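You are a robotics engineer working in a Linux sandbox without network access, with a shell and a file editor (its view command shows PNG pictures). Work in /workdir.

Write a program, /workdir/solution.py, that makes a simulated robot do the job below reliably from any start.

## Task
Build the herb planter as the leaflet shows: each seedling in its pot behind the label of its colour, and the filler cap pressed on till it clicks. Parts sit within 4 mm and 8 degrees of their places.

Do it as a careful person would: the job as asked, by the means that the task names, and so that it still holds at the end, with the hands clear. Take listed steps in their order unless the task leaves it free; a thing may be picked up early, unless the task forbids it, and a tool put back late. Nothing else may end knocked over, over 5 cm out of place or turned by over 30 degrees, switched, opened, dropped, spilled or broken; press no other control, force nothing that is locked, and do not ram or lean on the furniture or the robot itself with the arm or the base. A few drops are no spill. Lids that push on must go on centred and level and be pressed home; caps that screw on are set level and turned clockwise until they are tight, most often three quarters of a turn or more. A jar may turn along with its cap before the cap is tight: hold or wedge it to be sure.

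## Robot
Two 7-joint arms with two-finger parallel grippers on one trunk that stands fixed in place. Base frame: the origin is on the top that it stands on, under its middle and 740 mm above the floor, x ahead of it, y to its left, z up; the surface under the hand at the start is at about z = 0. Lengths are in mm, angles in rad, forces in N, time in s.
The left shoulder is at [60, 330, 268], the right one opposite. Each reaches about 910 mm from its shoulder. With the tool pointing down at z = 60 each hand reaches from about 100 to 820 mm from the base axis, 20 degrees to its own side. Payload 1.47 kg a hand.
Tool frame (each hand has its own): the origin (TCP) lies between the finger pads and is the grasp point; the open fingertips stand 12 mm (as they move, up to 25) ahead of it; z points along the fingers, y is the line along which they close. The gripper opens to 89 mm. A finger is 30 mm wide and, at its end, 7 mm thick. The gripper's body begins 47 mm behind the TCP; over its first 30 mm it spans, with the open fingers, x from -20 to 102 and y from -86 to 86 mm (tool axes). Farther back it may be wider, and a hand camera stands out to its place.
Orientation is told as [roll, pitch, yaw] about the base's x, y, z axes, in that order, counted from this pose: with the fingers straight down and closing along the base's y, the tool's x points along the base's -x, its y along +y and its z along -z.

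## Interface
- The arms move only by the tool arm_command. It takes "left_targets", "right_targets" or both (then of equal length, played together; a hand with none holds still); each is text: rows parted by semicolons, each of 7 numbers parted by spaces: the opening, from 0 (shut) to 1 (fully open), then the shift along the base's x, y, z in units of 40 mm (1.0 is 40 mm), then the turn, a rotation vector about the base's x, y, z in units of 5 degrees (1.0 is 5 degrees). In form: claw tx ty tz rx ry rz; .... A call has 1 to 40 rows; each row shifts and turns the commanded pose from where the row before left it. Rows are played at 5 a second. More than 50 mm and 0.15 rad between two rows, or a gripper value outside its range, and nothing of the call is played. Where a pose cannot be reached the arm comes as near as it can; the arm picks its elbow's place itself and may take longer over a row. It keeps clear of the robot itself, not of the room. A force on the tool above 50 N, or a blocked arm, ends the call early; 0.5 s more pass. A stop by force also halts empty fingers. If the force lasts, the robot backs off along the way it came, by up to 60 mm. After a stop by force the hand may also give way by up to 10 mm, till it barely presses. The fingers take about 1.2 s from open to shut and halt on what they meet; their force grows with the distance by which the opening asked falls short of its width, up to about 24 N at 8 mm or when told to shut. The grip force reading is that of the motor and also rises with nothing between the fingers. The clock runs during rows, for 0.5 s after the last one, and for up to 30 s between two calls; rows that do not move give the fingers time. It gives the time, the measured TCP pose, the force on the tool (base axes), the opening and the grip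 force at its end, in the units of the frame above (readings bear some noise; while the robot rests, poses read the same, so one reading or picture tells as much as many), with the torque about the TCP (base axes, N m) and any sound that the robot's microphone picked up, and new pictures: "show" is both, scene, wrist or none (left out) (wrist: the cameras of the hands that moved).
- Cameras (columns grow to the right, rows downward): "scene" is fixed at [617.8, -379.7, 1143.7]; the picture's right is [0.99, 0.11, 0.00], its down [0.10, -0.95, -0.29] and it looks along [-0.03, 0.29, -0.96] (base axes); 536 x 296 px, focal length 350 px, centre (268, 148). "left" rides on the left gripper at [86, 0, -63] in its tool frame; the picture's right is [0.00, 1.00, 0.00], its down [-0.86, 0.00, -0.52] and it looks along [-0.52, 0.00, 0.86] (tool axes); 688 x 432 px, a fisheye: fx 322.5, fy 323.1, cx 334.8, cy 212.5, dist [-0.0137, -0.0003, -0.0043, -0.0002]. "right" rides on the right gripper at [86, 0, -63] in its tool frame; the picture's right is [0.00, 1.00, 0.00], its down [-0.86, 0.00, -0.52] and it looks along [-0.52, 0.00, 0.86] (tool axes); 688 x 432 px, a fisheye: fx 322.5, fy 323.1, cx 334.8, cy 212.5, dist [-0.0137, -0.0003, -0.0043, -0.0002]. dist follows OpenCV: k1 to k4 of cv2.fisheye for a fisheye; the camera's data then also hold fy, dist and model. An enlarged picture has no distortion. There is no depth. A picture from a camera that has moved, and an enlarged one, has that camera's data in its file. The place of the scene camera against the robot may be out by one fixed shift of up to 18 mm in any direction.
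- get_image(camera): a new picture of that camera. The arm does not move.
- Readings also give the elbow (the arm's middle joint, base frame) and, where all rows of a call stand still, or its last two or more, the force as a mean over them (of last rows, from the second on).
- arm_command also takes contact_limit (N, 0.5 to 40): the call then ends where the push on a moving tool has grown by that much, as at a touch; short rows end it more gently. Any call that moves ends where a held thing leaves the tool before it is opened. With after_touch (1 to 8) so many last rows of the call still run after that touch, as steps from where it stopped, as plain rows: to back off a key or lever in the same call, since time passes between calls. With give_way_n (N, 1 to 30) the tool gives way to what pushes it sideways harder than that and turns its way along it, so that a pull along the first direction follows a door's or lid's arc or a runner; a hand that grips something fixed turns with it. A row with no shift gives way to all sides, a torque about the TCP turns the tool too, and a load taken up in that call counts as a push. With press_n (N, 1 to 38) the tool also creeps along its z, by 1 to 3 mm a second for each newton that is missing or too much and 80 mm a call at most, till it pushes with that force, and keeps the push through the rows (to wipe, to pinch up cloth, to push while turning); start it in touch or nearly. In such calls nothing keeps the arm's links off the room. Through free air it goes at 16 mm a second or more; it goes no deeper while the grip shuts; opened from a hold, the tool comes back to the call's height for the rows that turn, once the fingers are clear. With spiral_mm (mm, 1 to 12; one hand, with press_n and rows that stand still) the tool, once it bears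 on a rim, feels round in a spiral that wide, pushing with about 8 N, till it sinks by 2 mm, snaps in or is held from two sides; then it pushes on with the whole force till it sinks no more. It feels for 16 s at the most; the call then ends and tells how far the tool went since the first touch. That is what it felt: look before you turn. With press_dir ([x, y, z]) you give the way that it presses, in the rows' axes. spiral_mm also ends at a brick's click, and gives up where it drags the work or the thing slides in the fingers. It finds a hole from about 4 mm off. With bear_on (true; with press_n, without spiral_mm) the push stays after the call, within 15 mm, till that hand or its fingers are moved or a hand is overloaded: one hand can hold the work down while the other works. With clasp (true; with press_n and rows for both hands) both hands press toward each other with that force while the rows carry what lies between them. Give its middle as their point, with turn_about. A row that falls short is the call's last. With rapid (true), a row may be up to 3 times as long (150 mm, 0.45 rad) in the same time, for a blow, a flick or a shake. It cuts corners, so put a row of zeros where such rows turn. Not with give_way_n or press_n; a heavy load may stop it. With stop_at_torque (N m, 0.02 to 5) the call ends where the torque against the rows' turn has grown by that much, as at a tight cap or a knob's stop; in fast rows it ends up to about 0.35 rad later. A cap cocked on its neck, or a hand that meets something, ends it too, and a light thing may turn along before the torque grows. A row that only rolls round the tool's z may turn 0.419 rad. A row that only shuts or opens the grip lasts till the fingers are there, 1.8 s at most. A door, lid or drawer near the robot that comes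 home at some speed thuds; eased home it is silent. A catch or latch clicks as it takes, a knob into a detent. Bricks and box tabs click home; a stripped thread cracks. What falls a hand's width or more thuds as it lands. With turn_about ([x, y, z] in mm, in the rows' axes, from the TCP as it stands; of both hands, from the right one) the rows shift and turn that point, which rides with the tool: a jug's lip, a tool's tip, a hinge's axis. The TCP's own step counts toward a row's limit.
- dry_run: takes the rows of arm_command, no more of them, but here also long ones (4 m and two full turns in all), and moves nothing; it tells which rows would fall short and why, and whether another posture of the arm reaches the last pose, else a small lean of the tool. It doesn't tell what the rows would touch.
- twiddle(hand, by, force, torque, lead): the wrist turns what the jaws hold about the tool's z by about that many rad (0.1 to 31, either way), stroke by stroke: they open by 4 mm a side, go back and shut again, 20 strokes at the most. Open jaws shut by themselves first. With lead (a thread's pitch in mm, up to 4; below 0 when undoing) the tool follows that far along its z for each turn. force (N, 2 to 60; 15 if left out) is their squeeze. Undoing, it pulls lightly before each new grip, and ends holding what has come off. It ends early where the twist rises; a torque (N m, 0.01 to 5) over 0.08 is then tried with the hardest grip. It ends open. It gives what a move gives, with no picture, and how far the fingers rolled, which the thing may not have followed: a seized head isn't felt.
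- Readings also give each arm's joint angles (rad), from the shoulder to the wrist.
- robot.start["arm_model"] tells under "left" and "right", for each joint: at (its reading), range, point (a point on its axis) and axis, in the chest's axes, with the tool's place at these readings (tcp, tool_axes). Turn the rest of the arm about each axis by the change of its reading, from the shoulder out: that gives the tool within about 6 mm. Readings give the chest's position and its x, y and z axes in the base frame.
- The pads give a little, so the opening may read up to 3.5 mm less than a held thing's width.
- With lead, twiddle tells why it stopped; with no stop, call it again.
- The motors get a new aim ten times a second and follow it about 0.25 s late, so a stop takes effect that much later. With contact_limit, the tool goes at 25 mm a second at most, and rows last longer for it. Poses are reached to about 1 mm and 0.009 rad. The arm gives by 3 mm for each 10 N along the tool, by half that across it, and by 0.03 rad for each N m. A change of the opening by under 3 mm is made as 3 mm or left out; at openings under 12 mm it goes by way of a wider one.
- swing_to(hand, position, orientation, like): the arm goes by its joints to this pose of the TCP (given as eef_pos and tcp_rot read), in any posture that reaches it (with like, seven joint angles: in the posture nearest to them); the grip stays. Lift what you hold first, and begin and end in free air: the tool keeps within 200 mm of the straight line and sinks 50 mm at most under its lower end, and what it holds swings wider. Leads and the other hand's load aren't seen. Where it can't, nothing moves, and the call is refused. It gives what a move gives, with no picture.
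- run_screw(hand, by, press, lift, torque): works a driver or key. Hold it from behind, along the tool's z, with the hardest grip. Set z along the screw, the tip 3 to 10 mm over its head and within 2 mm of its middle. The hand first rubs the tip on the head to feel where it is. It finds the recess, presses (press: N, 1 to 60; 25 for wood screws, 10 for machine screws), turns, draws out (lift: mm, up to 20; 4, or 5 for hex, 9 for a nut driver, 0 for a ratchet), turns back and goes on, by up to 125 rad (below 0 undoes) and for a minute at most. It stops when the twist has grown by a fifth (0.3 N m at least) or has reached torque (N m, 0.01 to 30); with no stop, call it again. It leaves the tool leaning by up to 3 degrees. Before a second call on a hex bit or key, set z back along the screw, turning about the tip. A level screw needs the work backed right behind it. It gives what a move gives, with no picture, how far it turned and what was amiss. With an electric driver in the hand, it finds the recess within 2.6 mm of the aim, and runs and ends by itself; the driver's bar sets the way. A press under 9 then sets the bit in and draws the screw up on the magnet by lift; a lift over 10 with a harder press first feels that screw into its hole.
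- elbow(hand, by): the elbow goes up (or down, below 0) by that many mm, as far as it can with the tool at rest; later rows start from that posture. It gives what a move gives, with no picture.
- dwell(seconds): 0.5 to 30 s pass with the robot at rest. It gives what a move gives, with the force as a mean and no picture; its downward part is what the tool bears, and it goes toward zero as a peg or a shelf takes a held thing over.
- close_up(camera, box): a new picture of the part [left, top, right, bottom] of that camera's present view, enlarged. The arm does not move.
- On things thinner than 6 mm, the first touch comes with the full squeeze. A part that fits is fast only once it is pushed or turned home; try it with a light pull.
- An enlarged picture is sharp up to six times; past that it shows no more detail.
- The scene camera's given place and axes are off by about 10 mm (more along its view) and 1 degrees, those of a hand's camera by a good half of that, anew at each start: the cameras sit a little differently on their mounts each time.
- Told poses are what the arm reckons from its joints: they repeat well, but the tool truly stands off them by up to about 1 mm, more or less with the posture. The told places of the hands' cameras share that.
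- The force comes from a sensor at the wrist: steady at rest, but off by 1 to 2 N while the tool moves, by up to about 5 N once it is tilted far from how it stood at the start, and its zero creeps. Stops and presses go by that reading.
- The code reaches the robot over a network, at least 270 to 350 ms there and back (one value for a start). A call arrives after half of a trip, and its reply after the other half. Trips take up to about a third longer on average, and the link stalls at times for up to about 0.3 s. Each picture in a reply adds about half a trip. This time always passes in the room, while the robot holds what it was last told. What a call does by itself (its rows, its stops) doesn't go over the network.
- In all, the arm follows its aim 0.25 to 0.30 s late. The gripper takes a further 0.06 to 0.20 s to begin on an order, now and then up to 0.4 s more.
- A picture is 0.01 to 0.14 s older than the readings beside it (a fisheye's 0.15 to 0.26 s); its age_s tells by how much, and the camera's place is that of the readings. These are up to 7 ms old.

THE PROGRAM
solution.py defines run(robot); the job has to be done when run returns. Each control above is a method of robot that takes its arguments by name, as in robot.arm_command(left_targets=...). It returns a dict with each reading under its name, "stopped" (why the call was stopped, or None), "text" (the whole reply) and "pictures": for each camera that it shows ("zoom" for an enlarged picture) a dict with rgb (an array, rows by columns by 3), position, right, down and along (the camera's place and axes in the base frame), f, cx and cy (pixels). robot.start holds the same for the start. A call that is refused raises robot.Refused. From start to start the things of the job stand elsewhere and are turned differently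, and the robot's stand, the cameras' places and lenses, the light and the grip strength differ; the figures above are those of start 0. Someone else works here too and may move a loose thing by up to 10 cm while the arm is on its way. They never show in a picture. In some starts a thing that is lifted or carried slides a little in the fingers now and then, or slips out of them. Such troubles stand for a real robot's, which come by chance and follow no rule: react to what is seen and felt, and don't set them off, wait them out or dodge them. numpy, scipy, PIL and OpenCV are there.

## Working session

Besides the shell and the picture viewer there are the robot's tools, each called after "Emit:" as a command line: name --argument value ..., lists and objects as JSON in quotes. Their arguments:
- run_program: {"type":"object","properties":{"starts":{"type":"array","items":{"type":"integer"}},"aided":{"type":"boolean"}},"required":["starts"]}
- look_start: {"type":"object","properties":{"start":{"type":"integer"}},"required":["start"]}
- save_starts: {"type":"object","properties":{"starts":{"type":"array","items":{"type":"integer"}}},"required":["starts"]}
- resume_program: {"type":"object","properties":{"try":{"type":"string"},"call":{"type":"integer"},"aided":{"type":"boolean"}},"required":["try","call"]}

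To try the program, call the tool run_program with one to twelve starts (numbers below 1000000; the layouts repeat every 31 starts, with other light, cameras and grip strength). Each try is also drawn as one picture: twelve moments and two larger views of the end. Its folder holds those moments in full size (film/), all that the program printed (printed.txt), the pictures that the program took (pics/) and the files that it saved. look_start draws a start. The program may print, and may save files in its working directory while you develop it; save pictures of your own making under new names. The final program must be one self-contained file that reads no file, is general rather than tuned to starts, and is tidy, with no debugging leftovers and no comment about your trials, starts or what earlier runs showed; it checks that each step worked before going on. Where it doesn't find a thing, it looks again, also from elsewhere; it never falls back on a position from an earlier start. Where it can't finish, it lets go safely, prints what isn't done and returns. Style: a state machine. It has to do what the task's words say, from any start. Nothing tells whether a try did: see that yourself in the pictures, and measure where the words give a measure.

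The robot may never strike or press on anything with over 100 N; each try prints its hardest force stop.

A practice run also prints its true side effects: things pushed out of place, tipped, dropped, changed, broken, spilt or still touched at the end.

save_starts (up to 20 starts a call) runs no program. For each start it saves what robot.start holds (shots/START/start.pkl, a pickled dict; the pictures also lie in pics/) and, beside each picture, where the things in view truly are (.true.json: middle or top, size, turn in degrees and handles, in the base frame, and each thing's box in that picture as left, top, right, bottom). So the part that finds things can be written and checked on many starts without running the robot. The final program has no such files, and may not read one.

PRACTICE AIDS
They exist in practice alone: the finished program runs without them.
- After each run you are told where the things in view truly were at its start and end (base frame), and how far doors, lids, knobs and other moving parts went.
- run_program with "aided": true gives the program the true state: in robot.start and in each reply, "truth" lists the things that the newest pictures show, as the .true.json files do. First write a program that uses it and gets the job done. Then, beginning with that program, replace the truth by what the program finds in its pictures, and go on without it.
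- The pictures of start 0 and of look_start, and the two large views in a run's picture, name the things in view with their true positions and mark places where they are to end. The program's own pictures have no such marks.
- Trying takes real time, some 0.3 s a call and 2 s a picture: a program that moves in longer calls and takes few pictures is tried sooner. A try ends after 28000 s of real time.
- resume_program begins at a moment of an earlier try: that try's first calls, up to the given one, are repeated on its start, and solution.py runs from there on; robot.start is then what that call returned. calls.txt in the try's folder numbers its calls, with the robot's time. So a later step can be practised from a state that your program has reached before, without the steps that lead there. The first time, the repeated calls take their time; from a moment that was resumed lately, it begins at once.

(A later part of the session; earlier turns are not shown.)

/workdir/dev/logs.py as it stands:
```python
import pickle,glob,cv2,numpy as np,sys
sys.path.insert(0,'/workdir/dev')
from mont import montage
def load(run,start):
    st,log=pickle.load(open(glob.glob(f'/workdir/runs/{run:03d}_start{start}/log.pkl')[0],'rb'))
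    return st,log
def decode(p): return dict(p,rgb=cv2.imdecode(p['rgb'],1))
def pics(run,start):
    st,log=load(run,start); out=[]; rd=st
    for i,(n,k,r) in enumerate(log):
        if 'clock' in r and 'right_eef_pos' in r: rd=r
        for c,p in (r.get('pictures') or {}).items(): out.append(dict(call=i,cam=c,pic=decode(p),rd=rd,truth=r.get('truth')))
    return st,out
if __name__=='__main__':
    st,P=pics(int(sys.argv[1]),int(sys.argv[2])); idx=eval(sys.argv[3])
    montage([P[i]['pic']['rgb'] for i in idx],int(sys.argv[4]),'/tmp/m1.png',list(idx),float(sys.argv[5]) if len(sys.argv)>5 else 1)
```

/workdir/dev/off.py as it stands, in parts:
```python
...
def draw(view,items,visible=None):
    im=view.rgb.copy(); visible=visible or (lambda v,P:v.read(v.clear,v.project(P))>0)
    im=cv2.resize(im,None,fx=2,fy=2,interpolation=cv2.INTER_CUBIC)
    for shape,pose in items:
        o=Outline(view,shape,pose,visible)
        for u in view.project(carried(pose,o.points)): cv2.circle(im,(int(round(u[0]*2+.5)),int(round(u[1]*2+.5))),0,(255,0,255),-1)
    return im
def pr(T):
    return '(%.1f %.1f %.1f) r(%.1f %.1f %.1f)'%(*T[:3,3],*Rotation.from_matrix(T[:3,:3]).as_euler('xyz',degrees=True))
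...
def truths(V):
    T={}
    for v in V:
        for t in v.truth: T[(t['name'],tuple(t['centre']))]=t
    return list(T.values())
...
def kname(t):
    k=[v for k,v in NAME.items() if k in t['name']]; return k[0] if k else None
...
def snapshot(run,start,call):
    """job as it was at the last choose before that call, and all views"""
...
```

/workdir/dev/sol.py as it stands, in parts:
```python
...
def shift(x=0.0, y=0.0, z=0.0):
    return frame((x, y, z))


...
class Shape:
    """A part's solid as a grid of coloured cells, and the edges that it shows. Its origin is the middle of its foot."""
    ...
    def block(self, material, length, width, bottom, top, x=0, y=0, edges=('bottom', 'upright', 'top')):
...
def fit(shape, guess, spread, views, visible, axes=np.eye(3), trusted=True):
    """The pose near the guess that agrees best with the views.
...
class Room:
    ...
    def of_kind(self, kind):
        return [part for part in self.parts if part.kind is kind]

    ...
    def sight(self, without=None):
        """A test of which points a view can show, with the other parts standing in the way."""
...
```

```bash
cd /workdir/dev; sed -n 1,300p src/70_job.py
```

```text
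# ---------------------------------------------------------------------------------------------------- the job

SURVEY = [((430, -270, 0), 350, 180, -20), ((640, -40, 0), 340, 110, -8), ((660, -20, 0), 330, 215, -22),
          ((430, -60, 0), 430, 270, -31), ((170, 100, 0), 340, 215, -5), ((170, -130, 0), 340, 180, -5)]
SIDES = ((180, 0), (100, -5), (260, -5), (140, -28), (220, -28), (60, 15), (300, 15), (20, 0))  # yaws and leans
SLIDES = ((2, 0.3, 4, 0.2, 0.2, 0.2), (2, 0.3, 3, 0.3, 4, 0.3), (4, 1, 5, 1, 10, 1))  # spreads, in the tool's axes
STANDING = (2, 2, 0.7, 0.25, 0.25, 0.7)  # the spread of the planter's pose
DITHER = ((0, 0), (0, 1.3), (0, -1.3), (1.3, 0), (-1.3, 0), (0, 2.5), (0, -2.5))  # along and across the planter
PRESS_FORCES = (10, 18, 26, 33, 38, 38)
SEAT_CHECKS = {  # the spread of the measure, and how far a part may be off and askew
    'trough': ((3, 3, 1, 0.3, 0.3, 1), 12, 3),
    'deck': ((2, 2, 1.5, 1, 1, 1), 2.8, 1.3),
    None: ((2.5, 2.5, 1, 1.5, 1.5, 2), 3.0, 6.5),
}
SHOVE, MAT_PLAY = 42, (70, 50)  # how far the planter is pushed to make room, and may stand off the mat's middle
MOST_TRIES = 12


class Stuck(Exception):
    """The job can't go on."""


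class Job:
    """The state machine. Each state is a method that gives the next one."""

    def __init__(self, robot):
        self.robot = robot
        self.arm, self.idle_arm = Arm(robot, 'right'), Arm(robot, 'left')
        self.room = Room(self.arm, self.idle_arm)
        self.kinds = catalogue()
        self.steps = leaflet(self.kinds)
        self.views = []
        self.mat = None             # where the planter is built
        self.spots = []             # flat places from which a part has been taken
        self.elusive = []           # kinds of which a whole search has left a part unfound
        self.step = self.part = self.plan = None
        self.seating = False        # whether the plan leads to the part's seat, or only to a better place for it
        self.in_hand = None         # the held part's pose in the tool frame
        self.shown = None           # that pose as the camera sees it
        self.proud = 0.0            # how far above its seat the cap was let go
        self.attempts = 0
        self.clicked = False

    def run(self):
        state = self.prepare
        while state:
            note('>', state.__name__)
            try:
                state = state()
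            except (Stuck, self.robot.Refused) as reason:
                print(f'Cannot go on: {reason}')
                state = None if state in (self.let_go, self.leave) else self.let_go
        self.report()

    # ------------------------------------------------------------------------------------------------ moving

    @property
    def load(self):
        return None if self.in_hand is None else carried(self.in_hand, self.part.kind.shape.bulk(1500))

    def planner(self):
        return Planner(self.arm, self.room, None if self.in_hand is None else self.part)

    def travel(self, goal):
        """Moves the hand over the things on the table and lets it down with care; tells whether it got there."""
        *way, over, _ = self.planner().route(self.arm.pose, goal, self.arm.asked, self.load)
        stopped = self.arm.follow([*way, over, over])
        if not stopped and distance(over, goal) > 1:
            stopped = self.arm.play(self.arm.rows([self.arm.pose, goal, goal], 5), contact_limit=10)
        note('travel', goal[:3, 3], 'top', max(p[2, 3] for p in way), 'off', distance(self.arm.pose, goal), stopped) if stopped or distance(self.arm.pose, goal) > 2.5 else 0
        return not stopped and distance(self.arm.pose, goal) < 6

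    def descend(self, depth, limit, step):
        """Goes straight down by rows of that step till something is touched; gives how far it still had to go."""
        end = shift(z=-depth) @ self.arm.pose
        stopped = self.arm.follow([end], step, contact_limit=limit)
        note('descend', round(depth, 1), 'left', round(self.arm.pose[2, 3] - end[2, 3], 1), 'F', self.arm.force, (stopped or '')[:70], self.arm.reading.get('heard'))
        return self.arm.pose[2, 3] - end[2, 3]

    def rise(self, height):
        self.arm.follow([shift(z=height) @ self.arm.pose] * 2, 15)

    def go_home(self):
        """Brings the arm into its usual posture, high over the table."""
        self.rise(max(0, SAFE_LEVEL - self.arm.pose[2, 3]))
        self.arm.swing_to(tool_pose(self.arm.shoulder * (1, 1, 0) + (340, 100, 320), 195))
        self.arm.set_opening(FULL_OPENING)

    # ------------------------------------------------------------------------------------------------ looking

    def look(self):
        view = View(self.arm, self.arm.picture(), self.load)
        self.views, self.arm.pose = self.views[-11:] + [view], view.tool
        return view

    def look_from(self, target, reach, yaw, lean):
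        """A picture of the target from that side, or None if the hand can't get there."""
        pose, planner = aimed_at(target, reach, yaw, lean), self.planner()
        moving = hand_points(FULL_OPENING) if self.load is None else np.vstack([hand_points(self.arm.asked), self.load])
        if self.arm.strain(pose) > 3 or planner.wide.gaps(carried(pose, moving)).min() < CLEARANCE:
            return None
        if not self.arm.can_follow(planner.route(self.arm.pose, pose, self.arm.asked, self.load)):
            return None
        self.travel(pose)
        return self.look()

    def look_around(self, target, reach):
        """Pictures of the target from several sides, each taken only when it is asked for."""
        return filter(None, (self.look_from(target, reach, *side) for side in SIDES))

    def lacking(self):
        """Whether a part has to be looked for."""
        wanted = [kind for kind in self.kinds.values() if kind not in self.elusive]
        return not self.room.loose(self.step.kind) or any(map(self.room.missing, wanted))

    def planter(self):
        """The part that carries the others: the deck once that is in, before that the trough, at first nothing."""
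        return self.steps[1].part or self.steps[0].part

    def follow_planter(self, view):
        """Measures the planter anew, as standing level on the mat; tells whether the view shows it there."""
        part = self.planter()
        pose = levelled(part.pose, LEDGE if part.kind.name == 'deck' else 0)
        match = self.room.measure(part, [view], STANDING, pose)
        if match.edges < 0.55:
            moved = fit(part.kind.shape, pose, (12, 12, 0.3, 0.1, 0.1, 7), [view], in_the_open).pose
            match = max(match, self.room.measure(part, [view], STANDING, moved), key=lambda m: m.edges)
        note('planter', pr(match.pose), 'E%.2f C%.2f' % (match.edges, match.colours))
        if match.edges > 0.4:
            self.room.move(part, match.pose)
        return match.edges > 0.4

    def track_planter(self, view):
        """Follows the planter, and looks for its trough if it has been moved; tells whether it is found."""
        if self.follow_planter(view):
            return True
        trough, parts = self.steps[0].part, self.room.parts
        self.room.parts = [part for part in parts if not part.placed]
        found, self.room.parts = self.room.sightings(trough.kind, [view], 1), parts
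        for other in found:
            before = trough.pose
            self.room.move(trough, levelled(trough.kind.nearest_turn(other.pose, before), 0))
            if self.follow_planter(view):
                return True
            self.room.move(trough, before)
        return False

    def measure_in_hand(self, view):
        """Follows the part if it has slid in the fingers; tells whether it is there at all."""
        grip, shape, expected = self.plan.grip, self.part.kind.shape, view.tool @ self.shown
        felt = abs(self.arm.width - grip.width + 1) < 4 and self.arm.squeeze > (0.45 if grip.shut else 10)
        note('feel', self.arm.width, self.arm.squeeze, 'SLIPPED' * self.arm.slipped)
        if self.arm.slipped or not (felt or grip.shut):
            return False
        best = still = Match(expected, *agreement(outlines_of(shape, expected, [view], beside_fingers), expected))
        for spread in SLIDES:
            if best.edges < 0.44:
                match = fit(shape, expected, spread, [view], beside_fingers, view.tool[:3, :3])
                near = norm(Part(self.part.kind, match.pose).middle - Part(self.part.kind, expected).middle) < 9
                best = match if near and match.good and match.edges > max(0.42, best.edges + 0.15) else best
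        slide = inv(view.tool) @ best.pose @ inv(self.shown)
        note('in hand', 'still E%.2f C%.2f' % (still.edges, still.colours), 'best E%.2f C%.2f' % (best.edges, best.colours), pr(inv(self.shown) @ slide @ self.shown), truth_in_hand(self, view), 'SLID' * (best is not still))
        self.in_hand, self.shown = slide @ self.in_hand, slide @ self.shown
        return felt or best.good

    # ------------------------------------------------------------------------------------------------ places

    def seat(self, step):
        """Where the part of this step belongs. Seedling and cloche go where their pot truly stands."""
        seat = self.room.of_kind(step.carrier)[0].pose @ step.seat
        for pot in self.room.of_kind(self.kinds['pot']):
            offset = pot.middle[:2] - seat[:2, 3]
            if pot.placed and step.kind is not pot.kind and norm(offset) < 3:
                seat = shift(*np.clip(offset, -0.8, 0.8)) @ seat
        return seat

    def site(self):
        """The place nearest the mat's middle where the trough has room."""
        heights = self.room.heights(without=self.part).grown(15)
        foot = self.kinds['trough'].shape.bulk(4000)
        for place in sorted(product(range(-70, 71, 10), range(-40, 41, 10)), key=norm):
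            if heights.gaps(carried(self.mat @ shift(*place), foot)).min() >= 0:
                return self.mat @ shift(*place)
        raise Stuck('there is no room for the trough on the mat')

    @property
    def fitting(self):
        """Whether the part is on its way into the planter."""
        return self.seating and self.step.carrier is not None

    def goal(self):
        """The plan's goal, kept up with the latest measure of the planter."""
        return self.part.kind.nearest_turn(self.seat(self.step), self.plan.goal) if self.fitting else self.plan.goal

    # ------------------------------------------------------------------------------------------------ getting ready

    def prepare(self):
        """Parks the left arm with its shoulder turned aside, which leaves most room beside its column."""
        self.idle_arm.swing_to(tool_pose(self.idle_arm.shoulder * (1, 1, 0) + (370, 80, 400), 192), swivel=85)
        self.go_home()
        return self.survey

    def survey(self):
        """Pictures of the whole table; they give the deck, the mat and the leaflet's stand."""
        for sight in SURVEY:
            self.look_from(*sight)
        more = self.look_around(SURVEY[3][0], 420)
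        while not self.find_landmarks():
            if next(more, None) is None:
                raise Stuck('the deck or the mat is not to be seen')
        self.room.find_stand(self.views, self.mat)
        return self.calibrate

    def find_landmarks(self):
        self.room.search(self.kinds['deck'], self.views)
        for deck in self.room.of_kind(self.kinds['deck']):
            self.balance_white(deck)
            self.mat = self.room.find_mat(self.views)
        return self.mat is not None

    def balance_white(self, deck):
        """Takes the camera's colour cast from the white deck."""
        points = carried(deck.pose, deck.kind.shape.skin['white'])
        pixels = [view.read(view.rgb, view.project(points[in_the_open(view, points)])) for view in self.views]
        self.arm.white_balance = white_balance(np.vstack(pixels))
        for view in self.views:
            view.forget()

    def calibrate(self):
        """Views the deck from all round, to learn how the camera sits on its mount."""
        deck, shape = self.room.of_kind(self.kinds['deck'])[0], self.kinds['deck'].shape
        close = list(islice(chain(self.look_around(deck.middle, 225), self.look_around(deck.middle, 330)), 5))
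        visible = self.room.sight(without=deck)
        matches = {view: fit(shape, deck.pose, (7, 7, 7, 1, 1, 2), [view], visible) for view in self.views}
        seen = {view: match.pose for view, match in matches.items()
                if match.edges > 0.45 and Outline(view, shape, match.pose, visible).share > 0.45}
        note('calibration views', np.array([m.edges for m in matches.values()]), len(seen))
        match = calibrate(self.arm, shape, seen, visible) if sum(view in seen for view in close) >= 4 else Match(deck.pose)
        if match.edges < 0.45:
            self.attempts += 1
            if self.attempts > 2:
                raise Stuck('the camera cannot be calibrated on the deck')
            self.room.parts, self.views, self.mat, self.arm.mount_error = [], [], None, np.eye(4)
            return self.survey
        deck.pose = match.pose
        self.balance_white(deck)
        note('calibrated', pr(match.pose), round(match.edges, 2), 'mount', pr(self.arm.mount_error), self.arm.white_balance, 'mat', pr(self.mat))
        return self.map_parts

    def map_parts(self):
        """Finds all parts, and notes the holders that the labels and the gauge stand in."""
        for kind in self.kinds.values():
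            self.room.search(kind, self.views)
        for part in self.room.parts:
            if part.kind.name.endswith(('label', 'gauge')) and tilt_of(part.pose) < 12:
                self.room.mark(part.pose[:2, 3], 9, BOARD_TOP + 16)
        return self.choose

    # ------------------------------------------------------------------------------------------------ taking a part

    def choose(self):
        """Picks the leaflet's next step, a part for it and a way to move it. A part astray on the deck goes first."""
        step = self.step = next((step for step in self.steps if step.part is None), None)
        if step is None:
            return self.inspect if self.clicked else self.press
        if self.lacking():
            return self.search
        step.tries += 1
        if step.tries > MOST_TRIES:
            raise Stuck(f'the {step.kind.name} will not go into its place')
        options = []
        for self.part in self.room.loose(step.kind):
            planner = Planner(self.arm, self.room, self.part)
            seat = self.seat(step) if step.carrier else self.site()
            plans = planner.plans([seat], np.clip(step.depth - 4, 0, 9))
            rank = not self.room.over_deck(self.part.middle), plans[0].cost if plans else np.inf
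            options.append((rank, planner, seat, plans))
        options.sort(key=lambda option: option[0])
        for _, planner, seat, plans in options:
            direct = planner.first_feasible(plans, step.failed)
            self.part, self.seating = planner.part, direct is not None
            self.plan = direct or planner.detour(self.spots, seat, step.failed)
            if self.plan:
                note('plan' if direct else 'detour', self.part.kind.name, self.part.middle.round(), 'cost %.1f' % self.plan.cost, 'w', self.plan.grip.width, 'take', pr(self.part.pose @ self.plan.hold @ HAND_DOWN), 'leave', pr(self.plan.goal @ self.plan.hold @ HAND_DOWN), len(plans))
                return self.approach
        self.part = options[0][1].part
        return self.make_room if self.steps[1].part else self.start_afresh

    def search(self):
        """Looks from many sides for the parts that the map lacks, beginning where parts were last seen."""
        room, self.arm.asked = self.room, FULL_OPENING
        targets = [part.middle * (1, 1, 0) for part in reversed(room.lost) if room.missing(part.kind)][:3]
        for reach, count in ((300, 3), (380, 4)):
            for target in targets + [np.array(sight[0]) for sight in SURVEY]:
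                views = list(islice(self.look_around(target, reach), count))
                for view in views:
                    room.refresh(view)
                for kind in self.kinds.values() if views else ():
```

```bash
cd /workdir/dev; sed -n 300,600p src/70_job.py; cat mk.sh harness.py off.py
```

```text
                for kind in self.kinds.values() if views else ():
                    room.search(kind, views, target)
                if not self.lacking():
                    return self.choose
            room.phantoms.clear()
        if not room.loose(self.step.kind):
            raise Stuck(f'no {self.step.kind.name} is to be seen')
        self.elusive = list(filter(room.missing, self.kinds.values()))
        return self.choose

    def make_room(self):
        """If the part can't be taken because it lies against the planter, that is pushed away from it on the mat."""
        trough = self.steps[0].part
        walls = [trough.pose @ spin(z=90 * side) @ shift(trough.kind.shape.size[side % 2] / 2) for side in range(4)]
        gap, wall = max(((carried(inv(wall), [self.part.middle])[0, 0], wall) for wall in walls), key=lambda pair: pair[0])
        way = -wall[:3, 0]
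        on_mat = [length for length in range(12, SHOVE + 1, 5)
                  if (abs(carried(inv(self.mat), [trough.middle + length * way])[0, :2]) < MAT_PLAY).all()]
        touch = Planner(self.arm, self.room, trough).shove(wall, on_mat[-1]) if on_mat and -10 < gap < 70 else None
        note('shove', gap, way, on_mat[-1:], None if touch is None else pr(touch @ HAND_DOWN))
        if touch is None:
            return self.start_afresh
        self.arm.set_opening(0)
        if self.travel(shift(*-8 * way) @ touch):
            self.arm.follow([shift(*on_mat[-1] * way) @ touch], 4, contact_limit=32)
            pushed = max(0, (self.arm.pose - touch)[:3, 3] @ way - 3)
            note('pushed', pushed, self.arm.force, self.arm.reading['stopped'])
            self.room.move(trough, shift(*pushed * way) @ trough.pose)
            self.arm.follow([shift(*-8 * way) @ self.arm.pose], 5)
        self.rise(LOOK_HEIGHT)
        self.arm.asked = FULL_OPENING
        self.room.strike_off(self.part)
        if not any(map(self.track_planter, self.look_around(trough.middle, 330))):
            raise Stuck('the planter is not to be seen')
        return self.choose

    def start_afresh(self):
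        """No grip was found: the arm takes its usual posture, and the parts are looked for anew."""
        self.go_home()
        self.step.failed, self.step.tries = (), self.step.tries + 1
        for part in self.room.loose(self.step.kind):
            self.room.strike_off(part)
        return self.choose

    def approach(self):
        """Looks at the part from above its grip and again from just over it, since it may have been moved."""
        part, plan, views = self.part, self.plan, []
        self.arm.asked = plan.grip.wide
        for close in (False, True):
            take = part.pose @ plan.hold
            top = carried(part.pose, part.kind.shape.bulk(3000))[:, 2].max()
            over = top + CLEARANCE - carried(take, hand_points(plan.grip.wide))[:, 2].min()
            if close:
                self.arm.follow([shift(z=over) @ take] * 3, 20)
            elif not self.travel(shift(z=max(LOOK_HEIGHT, over + 50)) @ take):
                return self.back_off
            views.append(self.look())
            self.room.refresh(views[-1], but=part)
            match = self.room.locate(part, views[-1:])
            note('look', pr(match.pose), 'E%.2f C%.2f' % (match.edges, match.colours), truth_of(part))
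            if not match.good or distance(match.pose, part.pose) > 9:
                self.room.strike_off(part)
                self.room.search(part.kind, views[-1:])
                return self.choose
            part.pose = match.pose
        part.pose = self.room.locate(part, views).pose
        note('both', pr(part.pose))
        return self.grasp

    def back_off(self):
        """The grip has come to nothing. Another one will be tried, every other time after a new search."""
        self.step.failed += (self.part.pose @ self.plan.hold,)
        if len(self.step.failed) % 2 == 0:
            self.room.strike_off(self.part)
        self.rise(50)
        return self.choose

    def grasp(self):
        part, grip, planner = self.part, self.plan.grip, Planner(self.arm, self.room, self.part)
        take = part.pose @ self.plan.hold
        rise = planner.rise(take, hand_points(grip.width, grip.wide), min(part.lowest, BOARD_TOP))
        if rise > 4:
            return self.choose
        take = shift(z=rise) @ take
        self.arm.follow([shift(z=self.arm.pose[2, 3] - take[2, 3]) @ take] * 2)
        if self.descend(self.arm.pose[2, 3] - take[2, 3], 6, 5) > 2.5:
            return self.back_off
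        self.arm.set_opening(grip.shut)
        note('shut', self.arm.width, self.arm.squeeze, 'F', self.arm.force, 'off', self.arm.pose[:3, 3] - take[:3, 3])
        if abs(self.arm.width - grip.width + 1) > 4:
            self.arm.set_opening(max(grip.wide, self.arm.width + 6))
            return self.back_off
        part.score, self.arm.slipped = 1.0, False
        self.arm.sounds.clear()
        view = self.look()
        slack = (inv(view.tool) @ take)[:3, 3] * (1, 0, 1)
        self.in_hand = shift(*slack) @ inv(take) @ part.pose
        squashed = np.diag([1, self.arm.width / grip.width if grip.shut else 1, 1, 1]) @ self.in_hand
        match = fit(part.kind.shape, view.tool @ squashed, (0.6, 0.5, 0.5, 0.4, 0.4, 0.4), [view], beside_fingers,
                    view.tool[:3, :3])
        self.shown = inv(view.tool) @ match.pose
        note('held', pr(inv(squashed) @ self.shown), 'E%.2f C%.2f' % (match.edges, match.colours), truth_in_hand(self, view))
        if tilt_of(part.pose) < 1 and part.lowest < BOARD_TOP + 3 and part.kind.name.endswith(('pot', 'seedling')):
            self.spots.append(frame(part.pose[:3, 3]))
        return self.lift

    def lift(self):
        load = carried(self.arm.pose, self.load)
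        self.rise(max(20, CARRY_LEVEL - load[:, 2].min(), CLEARANCE - self.planner().tight.gaps(load).min()))
        view = self.look()
        if not self.measure_in_hand(view):
            return self.recover
        self.room.refresh(view, but=self.part)
        self.attempts = 0
        return self.carry

    def recover(self):
        """The part has left the fingers. Unless it may have dropped into its seat, it is looked for anew."""
        self.part.pose, self.in_hand = self.arm.pose @ self.in_hand, None
        if norm((self.part.pose - self.goal())[:2, 3]) < 8:
            return self.release
        self.room.strike_off(self.part)
        self.arm.set_opening(self.plan.grip.wide)
        return self.choose

    # ------------------------------------------------------------------------------------------------ placing it

    def carry(self):
        self.attempts += 1
        if self.attempts > MOST_TRIES:
            raise Stuck(f'the {self.part.kind.name} cannot be brought to its place')
        goal = self.goal()
        clear = CLEARANCE - self.planner().loose.gaps(carried(goal, self.part.kind.shape.bulk(1500))).min()
        hover = min(max(clear, self.step.depth * self.seating + CLEARANCE), 62)
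        if self.travel(shift(z=hover) @ goal @ inv(self.in_hand)):
            return self.align
        self.rise(30)
        return self.look_again if self.measure_in_hand(self.look()) else self.recover

    def look_again(self):
        """Something wasn't as the map has it: the place that the part goes to is viewed from farther off."""
        for view in self.look_around(self.goal()[:3, 3], 380):
            self.room.refresh(view, but=self.part)
            if not self.fitting or self.track_planter(view):
                return self.carry
        raise Stuck('the planter is not to be seen')

    def align(self):
        """Measures the part and the planter in one picture and corrects, till the part hangs just over its seat."""
        height = self.step.depth * self.seating + 5
        for _ in range(4):
            view = self.look()
            if not self.measure_in_hand(view):
                return self.recover
            if self.fitting and not self.track_planter(view):
                return self.look_again
            held, wanted = view.tool @ self.in_hand, shift(z=height) @ self.goal()
            miss, askew = wanted[:3, 3] - held[:3, 3], norm(turn_between(held, wanted))
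            note('miss', miss, 'askew %.1f' % askew)
            if norm(miss[:2]) > 20:
                return self.carry
            tool = wanted @ inv(self.in_hand) if askew > 0.7 else shift(*miss) @ view.tool
            self.arm.follow([shift(z=max(0, -miss[2])) @ tool, tool, tool], 10)
            if norm(miss) < 2 and askew < 1.5:
                break
        return self.insert

    def insert(self):
        """Lowers the part till it rests, or as far as the fingers have room. If it meets a rim, it tries beside."""
        grip, start, seated = self.plan.grip, self.arm.pose, self.goal() @ inv(self.in_hand)
        early = self.planner().rise(seated, hand_points(grip.width, grip.width + 10), 0)
        overshoot, limit = (2.5, 7) if self.step.carrier else (6, 12)
        lowest = seated[2, 3] + (early or -overshoot)
        for aside in DITHER:
            if any(aside):
                above = shift(*self.planter().pose[:3, :2] @ aside) @ start
                self.arm.follow([shift(z=start[2, 3] - self.arm.pose[2, 3]) @ self.arm.pose, above, above], 5)
            self.descend(self.arm.pose[2, 3] - lowest, limit, 2)
            short = self.arm.pose[2, 3] - seated[2, 3]
            note('insert', aside, 'early %.1f short %.1f' % (early, short))
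            if self.arm.slipped or not self.fitting or short < max(0.6 * self.step.depth, early + 1.5):
                self.proud = np.clip(short, 0, 5.5) * (self.step is self.steps[-1])
                return self.release
        self.rise(start[2, 3] - self.arm.pose[2, 3])
        return self.carry

    def release(self):
        self.part.pose, self.in_hand = self.goal(), None
        self.arm.set_opening(min(self.plan.grip.wide, self.plan.grip.width + 20))
        self.rise(LOOK_HEIGHT - 15)
        return self.check

    def sits_right(self, part, place, views):
        """Measures a part that should be at this place; gives the match, and whether it is near enough."""
        spread, most_off, most_askew = SEAT_CHECKS.get(part.kind.name, SEAT_CHECKS[None])
        match = self.room.measure(part, views, spread, place)
        off = norm(Part(part.kind, match.pose).middle - Part(part.kind, place).middle)
        note('check', part.kind.name, pr(inv(place) @ match.pose), 'off %.1f E%.2f C%.2f' % (off, match.edges, match.colours), truth_of(part))
        plain = match.good and match.edges > 0.45
        return match, plain and off < most_off and norm(turn_between(match.pose, place)) < most_askew

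    def check(self):
        """Sees that the part sits as it should, if need be from other sides; if it doesn't, it is taken again."""
        part, views = self.part, []
        for view in islice(chain([self.look()], self.look_around(part.middle, 230)), 3):
            views.append(view)
            if self.fitting:
                self.track_planter(view)
            match, right = self.sits_right(part, shift(z=self.proud) @ self.goal(), views[-2:])
            if right or (match.good and not self.seating) or (self.step is self.steps[-1] and self.heard_click()):
                part.pose, part.placed = part.kind.nearest_turn(match.pose, self.mat), self.seating
                self.step.part = part if self.seating else None
                return self.choose
        self.room.strike_off(part)
        self.room.search(part.kind, views[::-1], part.middle)
        return self.choose

    # ------------------------------------------------------------------------------------------------ finishing

    def heard_click(self):
        return any('snap' in sound or 'click' in sound for sound in self.arm.sounds)

    def press(self):
        """Presses on the cap with shut fingers, harder by degrees, till it clicks."""
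        cap = self.steps[-1].part
        self.arm.set_opening(0)
        planner, top = Planner(self.arm, self.room, cap), carried(cap.pose, [(0, 0, cap.kind.shape.size[2])])[0]
        touch = min((tool_pose(top + (0, 0, fingertip(0)), yaw) for yaw in range(0, 360, 15)),
                    key=lambda pose: planner.stance(pose, hand_points(0), 0, 0))
        if not self.travel(shift(z=8) @ touch):
            raise Stuck('the cap cannot be reached')
        self.descend(14, 3, 2)
        for force in PRESS_FORCES:
            if not self.heard_click():
                self.arm.push_down(force)
                note('press', force, self.arm.pose[:3, 3] - touch[:3, 3], self.arm.force, self.arm.sounds)
        self.rise(LOOK_HEIGHT)
        self.clicked, self.proud = self.heard_click(), 0.0
        if not self.clicked:
            raise Stuck('the cap did not click')
        return self.inspect

    def inspect(self):
        """A last look from two sides at the cloches, the labels and the gauge; what has left its seat is done again."""
        self.arm.set_opening(FULL_OPENING)
        views = list(filter(None, (self.look_from(self.planter().middle, 270, yaw, -5) for yaw in (100, 260))))
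        for view in views:
            self.track_planter(view)
        for self.step in self.steps[-8:-1]:
            self.part = self.step.part
            place = self.part.kind.nearest_turn(self.seat(self.step), self.part.pose)
            if views and not self.sits_right(self.part, place, views)[1] and not self.step.inspected:
                self.step.inspected, self.step.part, self.part.placed = True, None, False
                self.plan, self.seating = replace(self.plan, goal=place), True
                return self.check
        return self.leave

    def let_go(self):
        """Sets down whatever is still held."""
        if self.in_hand is not None:
            self.descend(max(0, carried(self.arm.pose, self.load)[:, 2].min()), 4, 3)
            self.arm.set_opening(self.plan.grip.wide)
            self.in_hand = None
        return self.leave

    def leave(self):
        self.rise(max(0, SAFE_LEVEL - self.arm.pose[2, 3]))
        return None

    def report(self):
        undone = [step.kind.name for step in self.steps if step.part is None]
        if not self.clicked:
            undone.append("the cap's click")
        print('Not done: ' + ', '.join(undone) if undone else 'The herb planter is built.')


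def run(robot):
    Job(robot).run()
#!/bin/bash
cd /workdir/dev; cat src/*.py > sol.py
if [ "$1" = dev ]; then cat sol.py $2 harness.py > ../solution.py; fi
if [ "$1" = final ]; then grep -v '^ *note(' sol.py > ../solution.py; fi
printf '\nnote = lambda *a: None\ntruth_of = lambda p: ""\ntruth_in_hand = lambda *a: ""\npr = lambda T: ""\n' >> sol.py


# ---- development harness (not part of the final program)
import pickle as _pickle, traceback as _tb, time as _time, zlib as _zlib, base64 as _b64
DROP = globals().get('DROP', 0.0); SNAP = globals().get('SNAP'); ONLY = globals().get('ONLY')
class _Proxy:
    def __init__(s, robot):
        s._r = robot; s.start = dict(robot.start); s.Refused = robot.Refused; s.log = []; s.truth = robot.start.get('truth'); s.clock = 0
        s.job = None; s.state = None; s.drop_in = None; s.base = 0
        s.rng = np.random.default_rng(int(abs(robot.start.get('right_eef_pos', [1])[0]) * 1000) + globals().get('SEED', 0))
    def raw(s, name, **k):
        try: r = getattr(s._r, name)(**k)
        except s._r.Refused as e:
            s.log.append((name, k, {'refused': str(e)})); print('   refused', name, str(e)[:150]); raise
        q = dict(r)
        if q.get('pictures'):
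            q['pictures'] = {c: dict(p, rgb=cv2.imencode('.png', p['rgb'])[1]) for c, p in q['pictures'].items()}
        if r.get('truth') is not None and r.get('pictures'): s.truth = r['truth']
        s.clock = r.get('clock', s.clock)
        s.log.append((name, k, q)); return r
    def arm_command(s, **k):
        if s.drop_in is not None and s.state == 'carry' and 'right_targets' in k and 'contact_limit' not in k:
            rows = k['right_targets'].split('; '); r = int(s.drop_in * max(1, len(rows) - 3)); s.drop_in = None
            shut = rows[0].split()[0]; wide = '%.4f' % min(1, (s.job.plan.grip.width + 25) / 89)
            rows = rows[:r] + [wide + ' ' + row.split(' ', 1)[1] for row in rows[r:r + 2]] + [wide + ' 0 0 0 0 0 0'] * 2
            a = s.raw('arm_command', right_targets='; '.join(rows))
            note('INJECTED drop', s.job.part.kind.name, a['right_eef_pos'])
            s.raw('arm_command', right_targets='; '.join([wide + ' 0 0 1 0 0 0'] * 2))
            a = dict(s.raw('arm_command', right_targets='; '.join([shut + ' 0 0 0 0 0 0'] * 2)))
            a['stopped'] = 'the held thing left the tool'; return a
        return s.raw('arm_command', **k)
    def __getattr__(s, name):
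        return lambda **k: s.raw(name, **k)
def _snap(j):
    parts = j.room.parts + j.room.lost + j.room.phantoms
    return _zlib.compress(_pickle.dumps(dict(start={k: v for k, v in PROXY.start.items() if k not in ('pictures', 'truth')}, parts=[(p.kind.name, p.pose, p.score, p.placed) for p in parts], n=(len(j.room.parts), len(j.room.lost)),
        steps=[(parts.index(t.part) if t.part in parts else None, t.tries, t.inspected, t.failed) for t in j.steps], fixed=j.room.fixed, mat=j.mat, spots=j.spots,
        mount=j.arm.mount_error, wb=j.arm.white_balance, asked=j.arm.asked, clicked=j.clicked, sounds=j.arm.sounds, pose=j.arm.pose, reading={k: v for k, v in j.arm.reading.items() if k not in ('pictures', 'truth')})))
def _restore(j, d):
    parts = [Part(j.kinds[n], *rest) for n, *rest in d['parts']]; a, b = d['n']
    j.room.parts, j.room.lost, j.room.phantoms, j.room.fixed = parts[:a], parts[a:a + b], parts[a + b:], d['fixed']
    for t, (i, t.tries, t.inspected, t.failed) in zip(j.steps, d['steps']): t.part = None if i is None else parts[i]
    j.mat, j.spots, j.clicked = d['mat'], d['spots'], d['clicked']
    j.arm.mount_error, j.arm.white_balance, j.arm.asked, j.arm.sounds, j.arm.pose = d['mount'], d['wb'], d['asked'], d['sounds'], d['pose']
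def run(robot):
    import builtins
    p = _Proxy(robot); globals()['PROXY'] = p; t0 = _time.process_time(); snaps = {}
    trace = open('trace.txt', 'w')
    def note(*a):
        if a[0] == '>':
            p.state = a[1]
            if a[1] == 'choose': snaps[p.base + len(p.log)] = _snap(p.job)
            if a[1] == 'lift':
                j = p.job; chance = DROP * (1 if j.step.tries == 1 else 0.25) * (0.3 if j.step in j.steps[:2] else 1)
                p.drop_in = p.rng.random() ** 0.7 if p.rng.random() < chance else None
        builtins.print('[%3d %4.0fs p%d]' % (p.base + len(p.log), p.clock, sum(1 for l in p.log if l[2].get('pictures'))), *a, file=trace, flush=True)
    def both(*a):
        note(*a); builtins.print(*a)
    globals()['note'] = note; globals()['print'] = both
    np.set_printoptions(suppress=True, precision=2, linewidth=160)
    try:
        if SNAP:
            d = _pickle.loads(_zlib.decompress(_b64.b64decode(SNAP[1]))); p.base = SNAP[0]
            p.start = {**d['start'], **d['reading'], **{k: v for k, v in p.start.items() if v is not None and k != 'arm_model'}}
        p.job = Job(p)
        if SNAP: _restore(p.job, d); p.job.prepare = p.job.choose
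        p.job.run()
    except Exception: both(_tb.format_exc())
    finally:
        both('calls', len(p.log), 'clock', p.clock, 'cpu', round(_time.process_time() - t0))
        _pickle.dump((dict(p.start), p.log), open('log.pkl', 'wb')); _pickle.dump(snaps, open('snaps.pkl', 'wb'))
def pr(T):
    return '(%.1f %.1f %.1f) r(%.1f %.1f %.1f)' % (*T[:3, 3], *Rotation.from_matrix(T[:3, :3]).as_euler('xyz', degrees=True))
_NAME = {'basil seedling':'green seedling','perilla seedling':'purple seedling','marjoram seedling':'yellow seedling','basil label':'green label','perilla label':'purple label','marjoram label':'yellow label','pot':'pot','cloche':'cloche','gauge':'gauge','cap':'cap','trough':'trough','deck':'deck'}
def truth_of(part):
    T = [t for t in (PROXY.truth or []) if any(k in t['name'] and v == part.kind.name for k, v in _NAME.items())]
    if not T: return ''
    t = min(T, key=lambda t: norm(part.middle - t['centre'])); return 'truth %s yaw %s tilt %s' % (t['centre'], t['yaw'], t['tilt'])
def truth_in_hand(job, view):
    T = [t for t in (PROXY.truth or []) if any(k in t['name'] and v == job.part.kind.name for k, v in _NAME.items())]
    if not T: return ''
    P = view.tool @ job.in_hand; mid = carried(P, [job.part.kind.shape.size * (0, 0, 0.5)])[0]
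    t = min(T, key=lambda t: norm(mid - t['centre'])); return 'TRUE-est %s tilt %s/%.0f' % (((t['centre'] - mid) @ view.tool[:3, :3]).round(1), t['tilt'], tilt_of(P))
Arm.force = property(lambda s: np.array(s.reading[s.side + '_contact_force']))
from logs import *
import sol; from sol import *
import time
np.set_printoptions(suppress=True,precision=2,linewidth=170)
class FakeRobot:
    def __init__(s,st): s.start=st
def views_of(run,start):
    st,P=pics(run,start); arms={h:Arm(FakeRobot(st),h) for h in('left','right')}; V=[]
    for p in P:
        a=arms[p['cam']]; a.take_in(p['rd']); v=View(a,p['pic']); v.truth=p['truth']; V.append(v)
    return arms,V
def draw(view,items,visible=None):
    im=view.rgb.copy(); visible=visible or (lambda v,P:v.read(v.clear,v.project(P))>0)
    im=cv2.resize(im,None,fx=2,fy=2,interpolation=cv2.INTER_CUBIC)
    for shape,pose in items:
        o=Outline(view,shape,pose,visible)
        for u in view.project(carried(pose,o.points)): cv2.circle(im,(int(round(u[0]*2+.5)),int(round(u[1]*2+.5))),0,(255,0,255),-1)
    return im
def pr(T):
    return '(%.1f %.1f %.1f) r(%.1f %.1f %.1f)'%(*T[:3,3],*Rotation.from_matrix(T[:3,:3]).as_euler('xyz',degrees=True))
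SETS=[(7,0),(7,14),(8,2),(8,5),(8,7),(8,8),(8,10),(8,16)]
vis=lambda v,P:v.read(v.clear,v.project(P))>0
def fresh(v):
    for k in('clear','beyond_load','colours','edge_maps'): v.__dict__.pop(k,None)
def calibrated(run,start,D=[None],n=11):
    D[0]=D[0] or deck_shape()
    arms,V=views_of(run,start); C=V[:n]
    ms=[fit(D[0],shift(430,41,24),(6,6,6,1,1,2),[v],vis) for v in C]
    ok=[m.good and Outline(v,D[0],m.pose,vis).share>.5 for v,m in zip(C,ms)]
    C=[v for v,o in zip(C,ok) if o]
    m=calibrate(arms["right"],D[0],dict(zip(C,[m.pose for m,o in zip(ms,ok) if o])),vis)
    px=np.vstack([v.read(v.rgb,v.project(carried(m.pose,Outline(v,D[0],m.pose,vis).skin['white']))) for v in C]).astype(float)
    px=px[(px.max(1)<245)&(px.min(1)>150)]; w=np.median(px/px.mean(1,keepdims=True),0); arms['right'].white_balance=1/w
    for v in V: fresh(v)
    m.used=C
    return arms,V,m
def truths(V):
    T={}
    for v in V:
        for t in v.truth: T[(t['name'],tuple(t['centre']))]=t
    return list(T.values())
NAME={'basil seedling':'green seedling','perilla seedling':'purple seedling','marjoram seedling':'yellow seedling','basil label':'green label','perilla label':'purple label','marjoram label':'yellow label','pot':'pot','cloche':'cloche','gauge':'gauge','cap':'cap','trough':'trough','deck':'deck'}
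def kname(t):
    k=[v for k,v in NAME.items() if k in t['name']]; return k[0] if k else None
def err(part,T):
    c=[t for t in T if kname(t)==part.kind.name]
    if not c: return None,None
    t=min(c,key=lambda t:norm(part.middle-t['centre'])); return part.middle-t['centre'],t
import re,zlib
def traced(run,start):
    tr=open(f'/workdir/runs/{run:03d}_start{start}/trace.txt').read(); arms,V=views_of(run,start)
    m=re.search(r'calibrated.*mount \((\S+) (\S+) (\S+)\) r\((\S+) (\S+) (\S+)\) \[(.*?)\]',tr)
    if m:
        g=[float(x) for x in m.groups()[:6]]
        arms['right'].mount_error=frame(g[:3],Rotation.from_euler('xyz',g[3:],degrees=True).as_matrix()); arms['right'].white_balance=np.array([float(x) for x in m[7].split()])
    return arms,V
def snapshot(run,start,call):
    """job as it was at the last choose before that call, and all views"""
    S=pickle.load(open(f'/workdir/runs/{run:03d}_start{start}/snaps.pkl','rb')); d=pickle.loads(zlib.decompress(S[max(k for k in S if k<=call)]))
    j=Job(FakeRobot({**d['start'],**d['reading']}))
    parts = [Part(j.kinds[n], *rest) for n, *rest in d['parts']]; a, b = d['n']
    j.room.parts, j.room.lost, j.room.phantoms, j.room.fixed = parts[:a], parts[a:a + b], parts[a + b:], d['fixed']
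    for t, (i, t.tries, t.inspected, t.failed) in zip(j.steps, d['steps']): t.part = None if i is None else parts[i]
    j.mat, j.spots, j.clicked = d['mat'], d['spots'], d['clicked']
    j.arm.mount_error, j.arm.white_balance, j.arm.asked, j.arm.pose = d['mount'], d['wb'], d['asked'], d['pose']
    j.step=next((t for t in j.steps if t.part is None),None)
    st,P=pics(run,start); V=[]; keep=j.arm.reading
    for p in P:
        j.arm.take_in(p['rd']); v=View(j.arm,p['pic']); v.truth=p['truth']; V.append(v)
    j.arm.take_in(keep); j.arm.pose=d['pose']
    return j,V
def verbose():
    sol.note=lambda *a: print(*a); sol.pr=pr
```

```bash
cd /workdir/dev; ls ../runs | tail -40; cat t9.py; cat > t20.py <<'EOF'
from off import *
import sys
run,start=int(sys.argv[1]),int(sys.argv[2])
j,V=snapshot(run,start,60)
V=V[:11]
print('mat',pr(j.mat),'deck',pr(j.room.of_kind(j.kinds['deck'])[0].pose))
for t in truths(V):
    if kname(t) is None: print(t)
board=Shape(736,292,10).block('plain',736,292,0,10)
t0=time.time()
m=fit(board,j.mat@shift(4,257),(12,8,0.3,0.05,0.05,1.5),V[:6],j.room.sight())
print(pr(m.pose),m.edges,time.time()-t0, pr(inv(j.mat)@m.pose))
ims=[draw(v,[(board,m.pose)],j.room.sight()) for v in V[:6]]
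im=np.vstack([np.hstack(ims[i:i+2]) for i in (0,2,4)])
cv2.imwrite('/tmp/m1.png',cv2.resize(im,None,fx=.65,fy=.65,interpolation=cv2.INTER_AREA)[...,::-1])
EOF
./mk.sh; python3 t20.py 17 0
```

```text
002_start1
003_start0
004_start11
005_start11
006_start11
007_start0
007_start14
008_start10
008_start16
008_start2
008_start5
008_start7
008_start8
009_start11
009_start7
010_start0
010_start11
010_start2
010_start7
011_start14
012_start14
013_start0
013_start14
013_start7
014_start14
015_start1
015_start14
015_start3
015_start4
015_start5
015_start6
016_start0
016_start7
017_start0
017_start6
017_start7
from off import *
verbose()
# initial mapping on recorded runs
for run,start in eval(sys.argv[1]):
    tr=open(f'/workdir/runs/{run:03d}_start{start}/trace.txt').read()
    n=int(re.search(r'p(\d+)\] calibrated',tr)[1])
    arms,V=traced(run,start); V=V[:n]; K=catalogue(); room=Room(arms['right'],arms['left']); T=truths(V)
    sol.note=lambda *a:None
    t0=time.time(); room.search(K['deck'],V[:6]); mat=room.find_mat(V[:6]); room.find_stand(V[:6],mat)
    for k in K.values(): room.search(k,V)
    out=[]
    for p in room.parts:
        e,t=err(p,T); 
        if e is None or norm(e)>3.5 or p.score<0.5: out.append((p.kind.name,None if e is None else e.round().tolist(),round(float(p.score),2),round(tilt_of(p.pose))))
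    print(run,start,len(room.parts),'%.0fs'%(time.time()-t0),[k.name for k in K.values() if room.missing(k)],out,flush=True)
mat (432.5 -278.0 0.0) r(0.0 0.0 0.0) deck (429.0 41.1 22.4) r(0.2 0.1 0.0)
(429.0 -22.8 -0.6) r(-0.1 0.1 0.2) 0.5708994412567633 0.9926371574401855 (-3.5 255.2 -0.6) r(-0.1 0.1 0.2)
```

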